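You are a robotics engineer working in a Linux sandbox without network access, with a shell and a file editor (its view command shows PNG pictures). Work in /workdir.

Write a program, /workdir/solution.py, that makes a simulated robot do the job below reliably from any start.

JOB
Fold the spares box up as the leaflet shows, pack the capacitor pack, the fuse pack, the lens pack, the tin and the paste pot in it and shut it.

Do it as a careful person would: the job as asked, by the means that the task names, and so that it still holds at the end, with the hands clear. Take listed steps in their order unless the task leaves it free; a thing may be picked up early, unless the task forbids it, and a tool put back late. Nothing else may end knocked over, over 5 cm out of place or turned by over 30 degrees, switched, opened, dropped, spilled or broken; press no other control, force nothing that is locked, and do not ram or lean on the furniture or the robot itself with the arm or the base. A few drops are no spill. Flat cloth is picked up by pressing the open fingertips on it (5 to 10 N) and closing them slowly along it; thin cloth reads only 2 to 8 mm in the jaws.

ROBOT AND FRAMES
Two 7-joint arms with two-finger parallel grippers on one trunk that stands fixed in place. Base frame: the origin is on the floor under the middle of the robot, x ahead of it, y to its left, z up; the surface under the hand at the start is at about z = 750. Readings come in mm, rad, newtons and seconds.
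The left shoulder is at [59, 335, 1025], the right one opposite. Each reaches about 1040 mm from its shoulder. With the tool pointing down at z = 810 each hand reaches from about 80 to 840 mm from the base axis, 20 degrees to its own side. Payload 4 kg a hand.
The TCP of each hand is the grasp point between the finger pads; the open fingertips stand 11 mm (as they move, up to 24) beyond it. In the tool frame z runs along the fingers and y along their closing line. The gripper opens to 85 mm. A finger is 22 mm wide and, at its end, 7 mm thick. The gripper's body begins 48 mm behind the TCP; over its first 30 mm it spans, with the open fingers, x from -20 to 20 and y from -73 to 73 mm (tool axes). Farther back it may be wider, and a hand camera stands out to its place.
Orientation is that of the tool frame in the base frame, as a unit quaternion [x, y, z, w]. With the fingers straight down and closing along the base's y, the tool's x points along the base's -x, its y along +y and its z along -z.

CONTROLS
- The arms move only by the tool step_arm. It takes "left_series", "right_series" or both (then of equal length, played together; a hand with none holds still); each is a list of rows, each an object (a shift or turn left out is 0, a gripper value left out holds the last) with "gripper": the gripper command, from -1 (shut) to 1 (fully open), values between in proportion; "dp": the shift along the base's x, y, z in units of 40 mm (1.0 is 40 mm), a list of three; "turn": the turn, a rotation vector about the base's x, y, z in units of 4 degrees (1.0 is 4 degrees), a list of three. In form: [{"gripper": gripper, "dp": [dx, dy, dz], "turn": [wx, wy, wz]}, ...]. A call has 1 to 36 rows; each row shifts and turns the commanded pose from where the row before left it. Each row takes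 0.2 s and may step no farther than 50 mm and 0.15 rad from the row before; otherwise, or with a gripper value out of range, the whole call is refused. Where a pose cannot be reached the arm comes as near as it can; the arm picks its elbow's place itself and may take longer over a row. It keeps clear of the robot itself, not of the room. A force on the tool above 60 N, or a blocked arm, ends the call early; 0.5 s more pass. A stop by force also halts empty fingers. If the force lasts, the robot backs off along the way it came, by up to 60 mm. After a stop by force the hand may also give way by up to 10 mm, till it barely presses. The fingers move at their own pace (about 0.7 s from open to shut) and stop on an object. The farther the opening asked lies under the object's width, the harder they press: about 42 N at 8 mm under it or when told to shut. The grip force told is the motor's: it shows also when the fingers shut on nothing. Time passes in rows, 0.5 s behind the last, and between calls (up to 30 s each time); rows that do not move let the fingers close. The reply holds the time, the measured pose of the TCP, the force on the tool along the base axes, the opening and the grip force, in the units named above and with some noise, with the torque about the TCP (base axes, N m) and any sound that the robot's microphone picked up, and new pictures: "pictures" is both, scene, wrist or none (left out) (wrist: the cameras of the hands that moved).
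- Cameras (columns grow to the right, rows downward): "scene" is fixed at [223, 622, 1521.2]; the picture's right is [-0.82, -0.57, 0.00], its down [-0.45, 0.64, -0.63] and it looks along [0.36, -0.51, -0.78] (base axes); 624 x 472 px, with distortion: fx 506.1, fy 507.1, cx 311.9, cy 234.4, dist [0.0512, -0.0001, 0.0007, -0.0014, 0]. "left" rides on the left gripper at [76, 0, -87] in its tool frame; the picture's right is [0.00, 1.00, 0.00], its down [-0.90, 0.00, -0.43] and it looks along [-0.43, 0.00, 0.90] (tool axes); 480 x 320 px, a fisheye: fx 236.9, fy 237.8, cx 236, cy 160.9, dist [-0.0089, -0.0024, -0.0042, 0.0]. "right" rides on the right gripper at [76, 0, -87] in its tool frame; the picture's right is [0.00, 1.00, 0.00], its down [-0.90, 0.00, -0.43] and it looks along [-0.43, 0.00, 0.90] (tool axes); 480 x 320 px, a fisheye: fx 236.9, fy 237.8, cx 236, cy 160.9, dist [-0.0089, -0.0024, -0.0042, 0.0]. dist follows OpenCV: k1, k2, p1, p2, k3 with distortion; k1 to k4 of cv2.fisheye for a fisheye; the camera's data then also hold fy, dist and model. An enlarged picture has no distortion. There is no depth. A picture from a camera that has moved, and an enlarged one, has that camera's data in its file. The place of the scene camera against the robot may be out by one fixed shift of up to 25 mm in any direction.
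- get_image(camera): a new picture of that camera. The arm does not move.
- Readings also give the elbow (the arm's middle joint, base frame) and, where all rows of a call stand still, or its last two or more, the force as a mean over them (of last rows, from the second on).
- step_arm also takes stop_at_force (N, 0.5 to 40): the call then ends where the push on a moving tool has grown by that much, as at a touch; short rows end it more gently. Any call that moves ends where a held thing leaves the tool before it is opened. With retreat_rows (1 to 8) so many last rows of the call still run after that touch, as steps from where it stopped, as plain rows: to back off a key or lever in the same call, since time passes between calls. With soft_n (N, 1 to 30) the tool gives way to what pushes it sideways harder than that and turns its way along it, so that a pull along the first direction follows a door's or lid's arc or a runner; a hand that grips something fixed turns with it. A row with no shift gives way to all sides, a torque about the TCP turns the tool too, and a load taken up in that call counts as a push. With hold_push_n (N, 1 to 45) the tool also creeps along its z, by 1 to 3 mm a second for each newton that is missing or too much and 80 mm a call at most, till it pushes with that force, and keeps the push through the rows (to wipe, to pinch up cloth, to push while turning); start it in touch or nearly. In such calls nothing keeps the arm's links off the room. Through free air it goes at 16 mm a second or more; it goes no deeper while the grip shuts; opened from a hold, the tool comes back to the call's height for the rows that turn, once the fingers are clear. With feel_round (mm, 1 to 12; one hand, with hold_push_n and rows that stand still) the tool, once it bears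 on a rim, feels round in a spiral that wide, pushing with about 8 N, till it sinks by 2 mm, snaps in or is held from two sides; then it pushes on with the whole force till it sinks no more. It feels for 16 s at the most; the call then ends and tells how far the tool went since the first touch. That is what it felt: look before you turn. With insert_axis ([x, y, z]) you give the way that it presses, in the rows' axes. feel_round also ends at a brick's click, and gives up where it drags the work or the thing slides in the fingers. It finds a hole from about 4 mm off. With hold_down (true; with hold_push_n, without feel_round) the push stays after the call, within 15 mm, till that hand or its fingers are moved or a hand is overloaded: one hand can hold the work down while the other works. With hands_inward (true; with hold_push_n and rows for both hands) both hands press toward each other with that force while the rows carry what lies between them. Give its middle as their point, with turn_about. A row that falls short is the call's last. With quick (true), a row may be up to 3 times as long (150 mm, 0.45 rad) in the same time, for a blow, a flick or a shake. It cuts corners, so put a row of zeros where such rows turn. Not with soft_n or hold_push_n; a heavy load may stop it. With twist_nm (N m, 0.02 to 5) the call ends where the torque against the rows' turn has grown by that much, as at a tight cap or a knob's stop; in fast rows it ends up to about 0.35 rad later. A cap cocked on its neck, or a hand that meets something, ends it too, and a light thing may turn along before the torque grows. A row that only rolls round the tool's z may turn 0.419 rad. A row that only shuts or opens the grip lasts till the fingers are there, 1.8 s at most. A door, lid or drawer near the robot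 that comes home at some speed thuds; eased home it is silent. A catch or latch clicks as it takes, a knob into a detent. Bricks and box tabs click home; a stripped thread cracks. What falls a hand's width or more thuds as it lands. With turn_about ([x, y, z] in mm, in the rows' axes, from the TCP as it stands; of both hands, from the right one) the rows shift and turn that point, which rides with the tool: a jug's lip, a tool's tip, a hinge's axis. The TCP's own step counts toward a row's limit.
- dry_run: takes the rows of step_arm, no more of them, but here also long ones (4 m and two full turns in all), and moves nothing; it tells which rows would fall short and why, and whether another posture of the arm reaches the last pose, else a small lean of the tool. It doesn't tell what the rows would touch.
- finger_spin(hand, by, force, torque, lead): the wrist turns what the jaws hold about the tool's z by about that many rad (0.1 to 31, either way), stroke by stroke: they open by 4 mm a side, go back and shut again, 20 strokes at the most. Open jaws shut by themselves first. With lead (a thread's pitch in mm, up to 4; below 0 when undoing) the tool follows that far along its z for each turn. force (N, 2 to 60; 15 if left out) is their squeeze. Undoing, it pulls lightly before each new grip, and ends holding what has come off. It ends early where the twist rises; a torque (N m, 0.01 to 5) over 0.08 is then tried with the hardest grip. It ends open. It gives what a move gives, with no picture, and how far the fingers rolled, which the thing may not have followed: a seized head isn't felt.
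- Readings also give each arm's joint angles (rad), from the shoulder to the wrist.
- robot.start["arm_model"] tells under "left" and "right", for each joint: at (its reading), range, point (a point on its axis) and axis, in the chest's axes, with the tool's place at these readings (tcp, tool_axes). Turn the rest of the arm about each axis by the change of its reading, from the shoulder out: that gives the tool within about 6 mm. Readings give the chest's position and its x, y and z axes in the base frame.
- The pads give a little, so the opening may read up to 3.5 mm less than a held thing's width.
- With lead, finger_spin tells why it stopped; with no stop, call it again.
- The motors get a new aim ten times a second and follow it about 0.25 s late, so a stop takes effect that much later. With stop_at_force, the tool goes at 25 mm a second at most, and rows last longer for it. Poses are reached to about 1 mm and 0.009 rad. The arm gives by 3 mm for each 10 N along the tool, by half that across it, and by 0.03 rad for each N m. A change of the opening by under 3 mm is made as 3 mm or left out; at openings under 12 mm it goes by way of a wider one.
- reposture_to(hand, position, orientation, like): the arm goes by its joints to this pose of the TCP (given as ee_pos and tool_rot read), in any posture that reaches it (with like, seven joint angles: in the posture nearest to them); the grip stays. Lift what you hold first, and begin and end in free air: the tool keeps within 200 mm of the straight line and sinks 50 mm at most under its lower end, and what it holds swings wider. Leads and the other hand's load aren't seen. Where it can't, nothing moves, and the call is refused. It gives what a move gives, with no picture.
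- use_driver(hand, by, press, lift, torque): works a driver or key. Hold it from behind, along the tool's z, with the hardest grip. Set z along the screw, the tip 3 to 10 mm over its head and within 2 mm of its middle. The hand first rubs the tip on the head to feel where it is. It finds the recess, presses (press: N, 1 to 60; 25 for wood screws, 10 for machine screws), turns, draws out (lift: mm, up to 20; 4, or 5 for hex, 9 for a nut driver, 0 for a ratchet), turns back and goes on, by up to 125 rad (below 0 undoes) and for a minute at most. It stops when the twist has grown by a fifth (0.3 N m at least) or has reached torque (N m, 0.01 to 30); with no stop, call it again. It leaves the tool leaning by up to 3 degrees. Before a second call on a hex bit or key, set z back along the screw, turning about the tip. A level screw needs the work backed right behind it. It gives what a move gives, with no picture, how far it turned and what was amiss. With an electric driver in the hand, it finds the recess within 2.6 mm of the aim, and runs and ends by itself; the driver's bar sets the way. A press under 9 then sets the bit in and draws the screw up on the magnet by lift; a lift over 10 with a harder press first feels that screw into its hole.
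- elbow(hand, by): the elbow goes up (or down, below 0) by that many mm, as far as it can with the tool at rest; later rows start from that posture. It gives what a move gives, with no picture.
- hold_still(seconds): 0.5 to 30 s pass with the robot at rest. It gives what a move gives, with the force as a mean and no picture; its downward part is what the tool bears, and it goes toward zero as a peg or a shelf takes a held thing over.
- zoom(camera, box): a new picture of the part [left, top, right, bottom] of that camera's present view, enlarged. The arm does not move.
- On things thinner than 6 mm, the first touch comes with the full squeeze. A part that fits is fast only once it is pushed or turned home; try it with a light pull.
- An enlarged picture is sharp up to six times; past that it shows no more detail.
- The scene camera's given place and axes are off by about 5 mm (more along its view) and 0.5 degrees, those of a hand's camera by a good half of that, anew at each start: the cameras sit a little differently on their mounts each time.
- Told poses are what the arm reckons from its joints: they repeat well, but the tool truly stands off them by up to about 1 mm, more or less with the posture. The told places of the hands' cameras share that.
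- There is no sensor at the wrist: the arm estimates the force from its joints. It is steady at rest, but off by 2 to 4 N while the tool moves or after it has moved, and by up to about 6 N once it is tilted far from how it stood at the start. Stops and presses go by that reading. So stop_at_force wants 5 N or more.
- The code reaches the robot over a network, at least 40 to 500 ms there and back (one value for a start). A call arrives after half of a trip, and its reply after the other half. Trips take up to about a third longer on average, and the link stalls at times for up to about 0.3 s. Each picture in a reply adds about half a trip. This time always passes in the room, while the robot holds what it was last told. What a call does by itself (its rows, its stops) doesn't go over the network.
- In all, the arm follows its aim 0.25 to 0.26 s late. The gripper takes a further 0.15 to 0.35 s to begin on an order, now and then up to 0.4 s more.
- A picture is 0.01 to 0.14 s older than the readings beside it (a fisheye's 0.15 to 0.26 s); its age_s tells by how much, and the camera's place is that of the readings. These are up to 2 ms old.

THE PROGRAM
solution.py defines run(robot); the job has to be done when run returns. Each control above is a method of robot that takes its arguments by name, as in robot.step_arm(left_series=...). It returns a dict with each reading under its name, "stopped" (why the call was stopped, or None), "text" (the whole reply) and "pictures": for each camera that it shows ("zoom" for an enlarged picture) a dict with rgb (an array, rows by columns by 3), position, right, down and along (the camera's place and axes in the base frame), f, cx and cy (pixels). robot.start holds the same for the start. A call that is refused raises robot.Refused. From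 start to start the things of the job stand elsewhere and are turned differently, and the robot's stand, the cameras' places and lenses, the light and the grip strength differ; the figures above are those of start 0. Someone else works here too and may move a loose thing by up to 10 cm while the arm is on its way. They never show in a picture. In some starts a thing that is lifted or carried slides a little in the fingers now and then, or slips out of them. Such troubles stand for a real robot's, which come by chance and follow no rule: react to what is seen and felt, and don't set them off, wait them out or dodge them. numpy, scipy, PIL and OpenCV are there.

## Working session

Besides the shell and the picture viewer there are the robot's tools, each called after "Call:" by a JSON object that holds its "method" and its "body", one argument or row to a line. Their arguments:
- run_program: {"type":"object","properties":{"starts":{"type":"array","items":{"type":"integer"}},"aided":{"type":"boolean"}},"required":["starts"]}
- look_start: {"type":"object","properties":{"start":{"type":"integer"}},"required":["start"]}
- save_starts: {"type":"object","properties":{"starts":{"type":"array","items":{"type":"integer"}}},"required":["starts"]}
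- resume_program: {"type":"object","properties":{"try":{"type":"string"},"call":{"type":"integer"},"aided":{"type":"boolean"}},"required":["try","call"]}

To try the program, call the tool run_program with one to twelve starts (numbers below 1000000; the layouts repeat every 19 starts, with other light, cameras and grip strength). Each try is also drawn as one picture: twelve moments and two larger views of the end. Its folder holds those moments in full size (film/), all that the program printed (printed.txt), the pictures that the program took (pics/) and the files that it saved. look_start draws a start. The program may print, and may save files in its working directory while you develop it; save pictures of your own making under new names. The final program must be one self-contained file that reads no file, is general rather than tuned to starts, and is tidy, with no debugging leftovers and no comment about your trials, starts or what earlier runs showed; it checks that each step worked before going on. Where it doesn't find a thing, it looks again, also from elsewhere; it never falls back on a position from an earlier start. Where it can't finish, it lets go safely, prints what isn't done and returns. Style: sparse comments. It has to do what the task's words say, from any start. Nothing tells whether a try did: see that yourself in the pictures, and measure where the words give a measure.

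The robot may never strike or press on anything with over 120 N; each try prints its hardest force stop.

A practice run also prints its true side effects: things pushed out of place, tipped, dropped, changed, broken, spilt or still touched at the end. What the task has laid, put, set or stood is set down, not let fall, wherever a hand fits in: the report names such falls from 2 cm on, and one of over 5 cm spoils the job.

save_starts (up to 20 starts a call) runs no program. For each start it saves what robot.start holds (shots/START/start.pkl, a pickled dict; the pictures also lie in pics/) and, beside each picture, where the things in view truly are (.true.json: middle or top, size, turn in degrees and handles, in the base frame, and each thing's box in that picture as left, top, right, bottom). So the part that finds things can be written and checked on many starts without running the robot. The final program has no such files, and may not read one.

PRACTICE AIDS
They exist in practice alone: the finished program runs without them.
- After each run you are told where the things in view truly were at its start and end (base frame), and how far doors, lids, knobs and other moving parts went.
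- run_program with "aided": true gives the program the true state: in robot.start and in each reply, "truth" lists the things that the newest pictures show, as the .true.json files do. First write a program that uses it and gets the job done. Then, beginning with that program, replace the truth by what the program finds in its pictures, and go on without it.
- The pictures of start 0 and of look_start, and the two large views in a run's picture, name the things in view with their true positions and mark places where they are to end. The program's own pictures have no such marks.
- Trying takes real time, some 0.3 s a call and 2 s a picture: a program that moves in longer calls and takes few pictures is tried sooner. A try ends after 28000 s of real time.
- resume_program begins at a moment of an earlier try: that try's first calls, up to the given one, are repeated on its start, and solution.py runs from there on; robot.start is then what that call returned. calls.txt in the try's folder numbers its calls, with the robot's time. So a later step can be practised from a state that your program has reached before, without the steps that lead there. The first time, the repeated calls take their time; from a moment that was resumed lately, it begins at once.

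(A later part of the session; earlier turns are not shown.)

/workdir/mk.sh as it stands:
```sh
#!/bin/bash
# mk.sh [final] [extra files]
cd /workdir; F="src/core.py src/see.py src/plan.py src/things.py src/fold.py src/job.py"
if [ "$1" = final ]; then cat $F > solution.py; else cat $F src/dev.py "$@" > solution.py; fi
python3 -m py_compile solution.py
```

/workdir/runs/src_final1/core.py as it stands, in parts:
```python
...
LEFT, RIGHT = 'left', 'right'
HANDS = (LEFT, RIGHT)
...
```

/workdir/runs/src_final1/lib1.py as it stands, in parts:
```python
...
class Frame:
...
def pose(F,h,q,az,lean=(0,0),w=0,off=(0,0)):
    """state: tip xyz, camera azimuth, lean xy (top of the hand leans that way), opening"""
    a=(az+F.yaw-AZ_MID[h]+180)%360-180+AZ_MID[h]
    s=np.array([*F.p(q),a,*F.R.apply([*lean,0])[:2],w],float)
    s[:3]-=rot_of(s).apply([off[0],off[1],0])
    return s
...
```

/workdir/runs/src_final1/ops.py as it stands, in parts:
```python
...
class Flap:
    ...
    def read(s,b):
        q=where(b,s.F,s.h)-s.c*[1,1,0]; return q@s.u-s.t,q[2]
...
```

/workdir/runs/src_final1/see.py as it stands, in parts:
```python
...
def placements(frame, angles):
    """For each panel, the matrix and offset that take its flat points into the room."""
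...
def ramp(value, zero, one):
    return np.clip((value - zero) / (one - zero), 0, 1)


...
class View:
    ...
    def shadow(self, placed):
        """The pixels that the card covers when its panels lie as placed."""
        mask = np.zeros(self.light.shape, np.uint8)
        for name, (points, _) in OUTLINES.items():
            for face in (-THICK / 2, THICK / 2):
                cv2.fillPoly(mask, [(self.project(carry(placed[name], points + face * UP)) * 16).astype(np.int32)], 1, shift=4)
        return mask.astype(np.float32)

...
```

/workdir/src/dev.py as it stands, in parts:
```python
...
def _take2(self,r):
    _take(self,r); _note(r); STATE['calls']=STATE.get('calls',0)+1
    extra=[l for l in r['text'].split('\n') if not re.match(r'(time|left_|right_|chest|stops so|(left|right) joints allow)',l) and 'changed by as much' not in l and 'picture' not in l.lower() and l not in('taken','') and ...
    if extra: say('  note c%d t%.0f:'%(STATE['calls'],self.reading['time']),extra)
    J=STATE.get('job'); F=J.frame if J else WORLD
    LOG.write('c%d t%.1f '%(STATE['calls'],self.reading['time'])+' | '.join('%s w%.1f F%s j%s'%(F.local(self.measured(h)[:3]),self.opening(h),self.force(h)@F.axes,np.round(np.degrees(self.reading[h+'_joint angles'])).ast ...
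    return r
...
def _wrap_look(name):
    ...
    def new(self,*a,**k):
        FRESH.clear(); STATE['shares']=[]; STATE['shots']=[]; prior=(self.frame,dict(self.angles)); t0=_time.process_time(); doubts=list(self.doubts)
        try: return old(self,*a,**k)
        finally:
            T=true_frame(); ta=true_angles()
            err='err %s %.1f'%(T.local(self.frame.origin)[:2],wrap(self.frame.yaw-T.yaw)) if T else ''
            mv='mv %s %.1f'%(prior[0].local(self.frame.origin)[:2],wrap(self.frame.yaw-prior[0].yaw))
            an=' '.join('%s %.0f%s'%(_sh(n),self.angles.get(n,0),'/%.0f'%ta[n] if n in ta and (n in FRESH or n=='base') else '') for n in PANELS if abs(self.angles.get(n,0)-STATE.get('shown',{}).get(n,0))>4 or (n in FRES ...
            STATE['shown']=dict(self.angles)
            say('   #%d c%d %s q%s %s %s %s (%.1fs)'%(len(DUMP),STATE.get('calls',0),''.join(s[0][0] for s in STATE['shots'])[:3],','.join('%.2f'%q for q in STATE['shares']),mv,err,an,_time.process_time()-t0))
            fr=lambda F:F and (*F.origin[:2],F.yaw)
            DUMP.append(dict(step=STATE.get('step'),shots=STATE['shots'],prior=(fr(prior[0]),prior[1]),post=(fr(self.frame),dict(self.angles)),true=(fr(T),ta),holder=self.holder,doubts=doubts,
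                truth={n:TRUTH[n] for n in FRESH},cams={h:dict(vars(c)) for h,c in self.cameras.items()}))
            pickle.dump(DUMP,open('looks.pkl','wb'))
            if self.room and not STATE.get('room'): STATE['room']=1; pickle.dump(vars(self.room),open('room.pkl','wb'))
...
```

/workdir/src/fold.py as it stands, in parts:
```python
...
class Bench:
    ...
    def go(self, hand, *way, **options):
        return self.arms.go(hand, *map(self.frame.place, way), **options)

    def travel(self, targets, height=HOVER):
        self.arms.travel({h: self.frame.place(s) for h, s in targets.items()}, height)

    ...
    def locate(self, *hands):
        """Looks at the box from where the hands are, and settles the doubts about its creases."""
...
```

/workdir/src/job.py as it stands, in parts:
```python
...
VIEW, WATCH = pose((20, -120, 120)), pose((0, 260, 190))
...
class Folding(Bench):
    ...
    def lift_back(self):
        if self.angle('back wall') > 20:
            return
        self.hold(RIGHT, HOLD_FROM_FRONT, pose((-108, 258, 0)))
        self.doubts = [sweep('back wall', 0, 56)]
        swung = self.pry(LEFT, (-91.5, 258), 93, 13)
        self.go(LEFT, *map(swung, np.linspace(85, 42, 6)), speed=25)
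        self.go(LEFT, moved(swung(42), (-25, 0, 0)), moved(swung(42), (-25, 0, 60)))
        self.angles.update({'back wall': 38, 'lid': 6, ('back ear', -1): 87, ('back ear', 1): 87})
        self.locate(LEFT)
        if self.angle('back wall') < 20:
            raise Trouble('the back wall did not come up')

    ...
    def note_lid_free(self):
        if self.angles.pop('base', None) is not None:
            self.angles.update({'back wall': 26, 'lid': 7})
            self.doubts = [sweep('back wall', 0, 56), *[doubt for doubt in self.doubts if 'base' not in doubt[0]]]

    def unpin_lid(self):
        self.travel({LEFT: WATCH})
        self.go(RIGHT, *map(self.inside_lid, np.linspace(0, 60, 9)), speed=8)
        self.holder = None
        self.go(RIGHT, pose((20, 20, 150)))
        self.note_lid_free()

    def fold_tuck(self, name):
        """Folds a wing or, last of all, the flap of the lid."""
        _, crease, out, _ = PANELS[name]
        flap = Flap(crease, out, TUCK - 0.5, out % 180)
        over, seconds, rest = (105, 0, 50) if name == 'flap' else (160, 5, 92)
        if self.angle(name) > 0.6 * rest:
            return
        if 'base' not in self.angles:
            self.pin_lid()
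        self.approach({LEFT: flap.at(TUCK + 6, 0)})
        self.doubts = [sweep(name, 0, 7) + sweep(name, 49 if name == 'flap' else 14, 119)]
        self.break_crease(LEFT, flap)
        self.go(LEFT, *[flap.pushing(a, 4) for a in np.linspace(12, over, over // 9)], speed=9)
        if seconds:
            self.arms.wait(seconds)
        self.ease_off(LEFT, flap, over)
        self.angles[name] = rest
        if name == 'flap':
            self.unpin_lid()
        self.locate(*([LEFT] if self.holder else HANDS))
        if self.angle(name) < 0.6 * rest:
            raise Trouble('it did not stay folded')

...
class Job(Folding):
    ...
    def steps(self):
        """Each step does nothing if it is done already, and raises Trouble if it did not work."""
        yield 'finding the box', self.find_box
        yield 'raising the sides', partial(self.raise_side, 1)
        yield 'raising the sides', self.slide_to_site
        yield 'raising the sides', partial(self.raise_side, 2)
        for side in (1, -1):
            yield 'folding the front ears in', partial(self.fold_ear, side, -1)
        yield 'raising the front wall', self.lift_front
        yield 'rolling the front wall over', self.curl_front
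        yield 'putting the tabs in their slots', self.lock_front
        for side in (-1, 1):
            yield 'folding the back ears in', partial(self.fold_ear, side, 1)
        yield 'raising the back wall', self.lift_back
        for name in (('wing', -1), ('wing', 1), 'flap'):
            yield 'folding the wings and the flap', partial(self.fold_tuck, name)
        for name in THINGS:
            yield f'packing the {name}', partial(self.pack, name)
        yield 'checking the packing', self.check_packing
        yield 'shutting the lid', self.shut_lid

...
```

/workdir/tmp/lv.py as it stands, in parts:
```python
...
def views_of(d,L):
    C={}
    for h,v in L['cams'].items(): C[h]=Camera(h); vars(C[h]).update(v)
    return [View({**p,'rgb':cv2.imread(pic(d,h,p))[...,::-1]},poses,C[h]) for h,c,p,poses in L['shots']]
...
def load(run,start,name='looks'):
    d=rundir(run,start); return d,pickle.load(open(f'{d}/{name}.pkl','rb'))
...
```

```bash
cd /workdir; sed -i "s/and 'changed by as much' not in l/and 'changed by as much' not in l and not l.startswith('hardest press')/" src/dev.py; grep -E "^[a-z]" runs/065_start156/out.txt | head -4 | cut -c1-100; grep -c "leant" runs/065_start156/out.txt; grep "leant" runs/065_start156/out.txt | tail -1 | cut -c1-80; echo; grep -B3 -A3 TROUBLE runs/065_start151/out.txt | cut -c1-200;  echo; grep -B3 -A4 TROUBLE runs/065_start138/out.txt | cut -c1-200; grep -l "leant on" runs/05[0-9]_*/out.txt runs/06[0-9]_*/out.txt
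```

```text
new s0 c0 t0 at [0. 0.] 0
tipping[<<run_path>.Job object at 0x7ff09e7b9be0>] s1 c15 t23 at [564. 217.] -49
raise_side[1] s2 c60 t139 at [564. 217.] -49
slide_to_site s3 c84 t183 at [564. 217.] -49
10
  note c58 t133: ['the right upper arm leant on something, up to 17 N', 'hardest

  ELBOW c294 left 78->63
   #30 c296 l q1.00 mv [1.8 0.6] 1.0 err [ 0.1 -0.5] 0.6 w+ 92/87 (0.2s)
   #31 c311 lr q0.88,0.89 mv [ 1.3 -2.5] 0.1 err [ 1.5 -2.3] 0.3 b 0 wt 80/87 iw 100/92 l 7/4 f 10/51 (0.6s)
  TROUBLE c311: it did not stay folded
  ELBOW c318 right 81->65
   #32 c329 lrl q0.85,0.86,0.86 mv [-1.5  1.2] 0.1 err [-0.3 -1.1] 0.8 wt 80/87 iw 100/92 f 10/51 w+ 92/87 (2.6s)
fold_tuck['flap'] s15 c329 t612 at [480.  93.] -20

raise_side[2] s4 c89 t180 at [435. 163.] -11
   #5 c94 lr q0.94 mv [-0.1  0.3] 0.3 err [-0.  -0.6] 0.1  (0.2s)
   #6 c111 r q0.68,1.00 mv [ 3.2 -0.6] 0.6 err [-0.  -1.1] 0.2 s- 13/12 (0.3s)
  TROUBLE c111: the side did not stay up
  ELBOW c118 right 78->63
   #7 c129 lrl q0.97,0.96,0.97 mv [-0.2 -0. ] -0.2 err [ 0.1 -1.4] 0.2  (2.0s)
raise_side[2] s4 c129 t250 at [438. 162.] -10
   #8 c134 lr q0.95 mv [0.3 0.6] 0.2 err [ 0.  -0.5] 0.2  (0.2s)
runs/051_start116/out.txt
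runs/065_start156/out.txt
```

```bash
cd /workdir; grep -h "did not stay folded" -B1 runs/0[56][0-9]_*/out.txt | grep "#" | cut -c1-170; grep -l "did not stay folded" runs/0[56][0-9]_*/out.txt; python3 tmp/lv.py 65:151:31
```

```text
   #27 c236 l q0.70,0.90 mv [0.8 2.1] 0.1 err [0.2 1. ] -0.1 w- 38/2 (0.4s)
   #27 c273 l q0.66,0.89 mv [-0.4  0.9] -0.2 err [-1.8 -0.8] 0.4 w- 39/5 (0.3s)
   #31 c310 lr q0.91,0.92 mv [-0.7 -2.8] -0.0 err [ 0.3 -1.4] 0.2 b 0 wt 80/89 iw 100/90 l 7/6 f 12/49 (0.6s)
   #31 c311 lr q0.88,0.89 mv [ 1.3 -2.5] 0.1 err [ 1.5 -2.3] 0.3 b 0 wt 80/87 iw 100/92 l 7/4 f 10/51 (0.6s)
runs/057_start511/out.txt
runs/062_start147/out.txt
runs/062_start151/out.txt
runs/065_start151/out.txt
```

View /workdir/tmp/a.png

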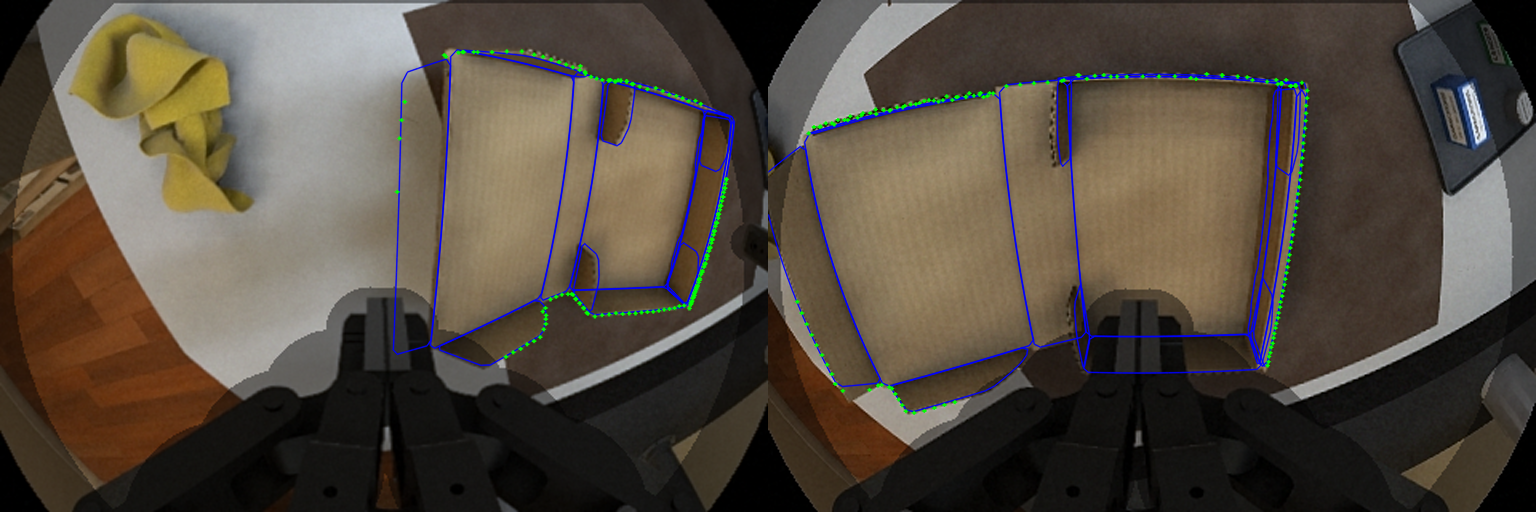

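```bash
cd /workdir; cat > tmp/fl.py <<'E'
exec(open('/workdir/tmp/lv.py').read().split("if __name__")[0])
import multiprocessing as mp
def firm(v,lo,hi):
    y=v.yellow[(v.card>0.5)&(v.trust>0.5)]
    return v.card*ramp(v.yellow/np.median(y),lo,hi) if len(y) else v.card
def ev(d):
    out=[]
    for i,L in enumerate(pickle.load(open(d+'/looks.pkl','rb'))):
        if not L.get('doubts') or len(L['shots'])>2: continue
        V=None
        for ch in L['doubts']:
            names=list(ch[0]); ta=L['true'][1]
            if len(ch)<4 or not all(n in L['truth'] and n in ta for n in names[:1]): continue
            V=V or views_of(d,L); F=Frame(*L['post'][0]); A={**L['post'][1],**{n:L['prior'][1].get(n,0) for n in names}}
            opts=[{},*ch]; sh=[[v.shadow(placements(F,{**A,**c})) for v in V] for c in opts]; res=[]
            for lo,hi in ((-2,-1),(.3,.6),(.45,.7),(.55,.8)):
                W=[(firm(v,lo,hi)-.5)*v.trust for v in V]
                sc=[sum(np.sum(w*s) for w,s in zip(W,S))-2*sum(abs(a-A.get(n,0)) for n,a in c.items()) for c,S in zip(opts,sh)]
                res.append({**A,**opts[int(np.argmax(sc))]}[names[0]]-ta[names[0]])
            out.append((d[5:],i,names[0] if isinstance(names[0],str) else names[0][0],res))
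    return out
if __name__=='__main__':
    D=sorted(glob.glob('runs/05[15]_*')+glob.glob('runs/06[25]_*')); D=[d for d in D if os.path.exists(d+'/looks.pkl')]
    with mp.Pool() as p: R=sum(p.map(ev,D),[])
    for n in sorted({r[2] for r in R}):
        e=np.abs([r[3] for r in R if r[2]==n]); print('%-11s'%n,len(e),'mean',e.mean(0).round(1),'>20:',(e>20).sum(0),'max',e.max(0).round())
E
time timeout 570 python3 tmp/fl.py
```

```text
back ear    133 mean [1.1 1.1 1.1 1.1] >20: [0 0 0 0] max [8. 8. 8. 8.]
back wall   67 mean [1.9 1.9 1.9 1.9] >20: [0 0 0 0] max [10. 10. 10. 10.]
flap        2 mean [42.8 42.8 42.8 22.1] >20: [2 2 2 1] max [44. 44. 44. 44.]
front ear   117 mean [1.8 1.8 1.8 1.8] >20: [0 0 0 0] max [6. 6. 6. 6.]
front wall  33 mean [0.7 0.7 0.7 0.7] >20: [0 0 0 0] max [4. 4. 4. 4.]
side        67 mean [0.9 0.9 0.9 0.9] >20: [0 0 0 0] max [3. 3. 3. 3.]
wing        67 mean [1.9 1.9 1.9 2. ] >20: [1 1 1 1] max [37. 37. 37. 37.]
real	0m22.370s
user	0m38.842s
sys	0m1.412s
```

```bash
cd /workdir; cat > tmp/fl2.py <<'E'
exec(open('/workdir/tmp/fl.py').read().split("def ev")[0])
def ev(d):
    out=[]
    for i,L in enumerate(pickle.load(open(d+'/looks.pkl','rb'))):
        if not any('flap' in ch[0] for ch in L.get('doubts') or []) or len(L['shots'])>2: continue
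        V=views_of(d,L); F=Frame(*L['post'][0]); A=dict(L['post'][1]); r=[]
        for lo,hi in ((-2,-1),(.55,.8)):
            for v in V:
                w=(firm(v,lo,hi)-.5)*v.trust; a,b=(v.shadow(placements(F,{**A,'flap':f})) for f in (4,50))
                r.append(np.sum(w*(b-a))/max(1,np.abs(b-a).sum()))
        v=V[0]; a,b=(v.shadow(placements(F,{**A,'flap':f})) for f in (4,50)); m=(a>b)&(v.clear>0); c=(b>0)&(v.clear>0)
        out.append((d[5:],i,np.round(r,2),np.round([np.median(v.yellow[m]),np.median(v.yellow[c]),np.median(v.red[m]),np.median(v.red[c])],2),round(A['flap'])))
    return out
if __name__=='__main__':
    D=sorted(glob.glob('runs/05[15]_*')+glob.glob('runs/06[25]_*')); D=[d for d in D if os.path.exists(d+'/looks.pkl')]
    with mp.Pool() as p: R=sum(p.map(ev,D),[])
    np.set_printoptions(precision=2)
    print(len(R))
    for r in sorted(R,key=lambda r:r[2][0])[:12]: print(*r)
E
python3 tmp/fl2.py
```

```text
2
065_start151 31 [-0.23  0.27 -0.04  0.22] [0.19 0.26 0.1  0.14] 10
062_start151 31 [-0.17  0.33  0.01  0.28] [0.18 0.25 0.11 0.15] 12
```

```bash
cd /workdir; grep -A5 "fold_tuck\['flap'\]" runs/065_start141/out.txt | cut -c1-170;  grep -A8 "fold_tuck\['flap'\]" runs/065_start151/out.txt | tail -9 | cut -c1-170; python3 - <<'E'
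import pickle
for i,L in enumerate(pickle.load(open('runs/065_start141/looks.pkl','rb'))):
    if 'flap' in L['step']: print(i,len(L['shots']),[list(c[0]) for c in L['doubts']])
E
```

```text
fold_tuck['flap'] s15 c273 t536 at [483. 163.] -41
   #30 c276 l q0.93 mv [-0.1  0. ] 0.5 err [-2.1  0.1] -0.6 iw 100/89 (0.1s)
  EASE -6 right at 0 of 1 unpin_lid 1293
   #31 c291 lr q0.86,0.88 mv [ 2.3 -2.1] 0.2 err [ 0.2 -0.7] -0.1 b 0 wt 80/90 iw 100/89 l 7/3 f 47/50 (0.6s)
pack['capacitor pack'] s16 c291 t573 at [484. 160.] -40
   i4 c298 cap 0.75 -2,1 | cap~ 0.74 -1,1 | fus 0.73 -1,3 | fus~ 0.43 -4,4 | fus~~ 0.42 -16,3 | len 0.84 -0,2 | len~ 0.54 -2,2 | tin 1.02 -1,2 | pas 0.74 -2,1 | pas~ 0.43
fold_tuck['flap'] s15 c329 t612 at [480.  93.] -20
   #33 c333 rl q0.68,0.65 mv [-1.6  0.1] -0.7 err [-1.7 -0.8] -0.4 f 10/51 w+ 92/87 (0.6s)
   #34 c342 l q0.90,0.96 mv [0.1 0.9] 0.0 err [-1.7 -0.7] 0.1 b 26/31 bw 21/26 l 0/4 f 10/51 w+ 92/87 (0.4s)
   #35 c345 l q0.72 mv [ 0.1 -1. ] -0.1 err [-1.6 -1.7] -0.0 bw 21/26 f 10/51 w+ 92/87 (0.2s)
   #36 c360 lr q0.87,0.89 mv [3.5 0.1] 0.9 err [ 2. -1.] 0.5 b 0 wt 80/87 iw 100/92 bw 25/26 l 7/4 f 53/55 (0.7s)
pack['capacitor pack'] s16 c360 t671 at [482.  92.] -20
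   i4 c367 cap 0.53 1,-2 | cap~ 0.75 1,1 | fus 0.73 -0,-2 | fus~ 0.88 -0,-0 | len 0.79 2,-3 | len~ 0.88 -1,-1 | tin 0.96 -0,1 | pas 0.84 -1,1 | pas~ 0.59 -3,2
   i5 c370 cap 0.53 2,-2 | cap~ 0.81 2,1 | fus 0.72 1,-8 | len 0.75 -0,-4 | tin 0.98 1,0 | pas 0.84 1,-1
   i6 c373 cap 0.51 1,0 | cap~ 0.78 3,2 | fus 0.75 -1,-6 | len 0.69 1,-2 | tin 0.52 5,-0 | pas 0.85 1,-0
30 1 []
31 18 [['back wall'], ['flap']]
```

```bash
cd /workdir; sed -i "s/ or len(L\['shots'\])>2: continue/ or len({s[1] for s in L['shots'][:6]})<2: continue\n        L['shots']=L['shots'][:2]/" tmp/fl2.py; python3 tmp/fl2.py
```

```text
35
065_start151 31 [-0.23  0.27 -0.04  0.22] [0.19 0.26 0.1  0.14] 10
065_start151 36 [-0.2   0.12 -0.    0.06] [0.18 0.26 0.1  0.14] 53
062_start151 31 [-0.17  0.33  0.01  0.28] [0.18 0.25 0.11 0.15] 12
065_start153 31 [-0.14 -0.08  0.03 -0.06] [0.16 0.23 0.07 0.13] 46
062_start148 31 [-0.12 -0.1  -0.06 -0.13] [0.26 0.26 0.21 0.15] 49
051_start124 31 [-0.11 -0.2  -0.11 -0.24] [0.27 0.26 0.26 0.15] 48
062_start151 36 [-0.09  0.23  0.08  0.16] [0.17 0.25 0.11 0.14] 50
055_start121 31 [-0.08 -0.09 -0.08 -0.14] [0.27 0.26 0.26 0.16] 47
055_start129 33 [-0.07 -0.01 -0.01 -0.02] [0.26 0.25 0.25 0.17] 48
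062_start134 31 [-0.06 -0.05  0.12 -0.04] [0.14 0.24 0.08 0.17] 47
062_start138 31 [-0.06  0.07  0.15  0.04] [0.14 0.26 0.1  0.16] 46
051_start113 31 [-0.05  0.06  0.2   0.04] [0.14 0.26 0.07 0.15] 47
```

```bash
cd /workdir; cat > tmp/ff.py <<'E'
import re,glob,numpy as np
out={}
for d in sorted(glob.glob('runs/05[157]_*')+glob.glob('runs/06[25]_*')):
    try: t=open(d+'/log.txt').read()
    except OSError: continue
    for m in re.finditer(r"## fold_tuck\[([^\n]*?)\] s\d+[^\n]*\n(.*?)(?=\n## [a-z]|\Z)",t,re.S):
        rows=[[np.array(x.split(),float) for x in re.match(r'c\d+ t\S+ \[([^]]*)\] w\S+ F\[([^]]*)\]',l).groups()] for l in m.group(2).split('\n') if re.match(r'c\d+ t',l)]
        name=m.group(1); k=1 if 'flap' in name else 0; sg=-1 if '-1' in name else 1
        low=[i for i,r in enumerate(rows) if r[0][2]<40]
        if not low: continue
        i=min(low,key=lambda i:sg*rows[i][0][k]); j=max(low)+1
        if j>=len(rows): continue
        f=rows[i][1]-rows[j][1]
        out.setdefault('flap' if k else 'wing',[]).append((round(float(np.hypot(f[k],f[2])),1),round(float(sg*f[k]),1),d[5:],'BAD' if 'did not stay' in m.group(2) else ''))
for n,v in out.items(): v.sort(); print(n,len(v),v[:7],v[-1],[x for x in v if x[3]])
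E
python3 tmp/ff.py
```

```text
wing 67 [(0.6, -0.5, '062_start147', 'BAD'), (1.3, -0.0, '057_start511', 'BAD'), (1.7, -0.2, '051_start113', ''), (2.1, -0.1, '062_start141', ''), (2.1, 0.1, '055_start121', ''), (2.4, 1.4, '062_start143', ''), (2.8, 0.6, '065_start151', '')] (8.4, 4.2, '055_start116', '') [(0.6, -0.5, '062_start147', 'BAD'), (1.3, -0.0, '057_start511', 'BAD')]
flap 14 [(3.5, 3.5, '062_start141', ''), (5.0, 4.9, '062_start145', ''), (5.4, 5.2, '055_start120', ''), (5.7, 5.2, '051_start124', ''), (5.9, 4.7, '062_start143', ''), (5.9, 5.4, '065_start151', ''), (6.2, 6.2, '055_start126', '')] (7.7, 7.7, '055_start121', '') []
```

```bash
cd /workdir; python3 - <<'E'
s=open('src/job.py').read()
s=s.replace("""    def unpin_lid(self):
        self.travel({LEFT: WATCH})
        self.go(RIGHT, *map(self.inside_lid, np.linspace(0, 60, 9)), speed=8)
        self.holder = None
        self.go(RIGHT, pose((20, 20, 150)))
        self.note_lid_free()
""","""    def unpin_lid(self):
        if 'base' not in self.angles:
            return
        self.travel({LEFT: WATCH})
        self.go(RIGHT, *map(self.inside_lid, np.linspace(0, 60, 9)), speed=8)
        self.holder = None
        self.go(RIGHT, pose((20, 20, 150)))
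        self.note_lid_free()
        self.locate(*HANDS)
""")
s=s.replace("""        if name == 'flap':
            self.unpin_lid()
        self.locate(*([LEFT] if self.holder else HANDS))
""","""        self.locate(LEFT)
""")
s=s.replace("""            yield 'folding the wings and the flap', partial(self.fold_tuck, name)
""","""            yield 'folding the wings and the flap', partial(self.fold_tuck, name)
        yield 'letting the lid up', self.unpin_lid
""")
open('src/job.py','w').write(s)
s=open('src/dev.py').read()
s=s.replace("shots=STATE['shots'],prior","shots=list(STATE['shots']),prior")
open('src/dev.py','w').write(s)
E
./mk.sh
```

```text
(no output)
```

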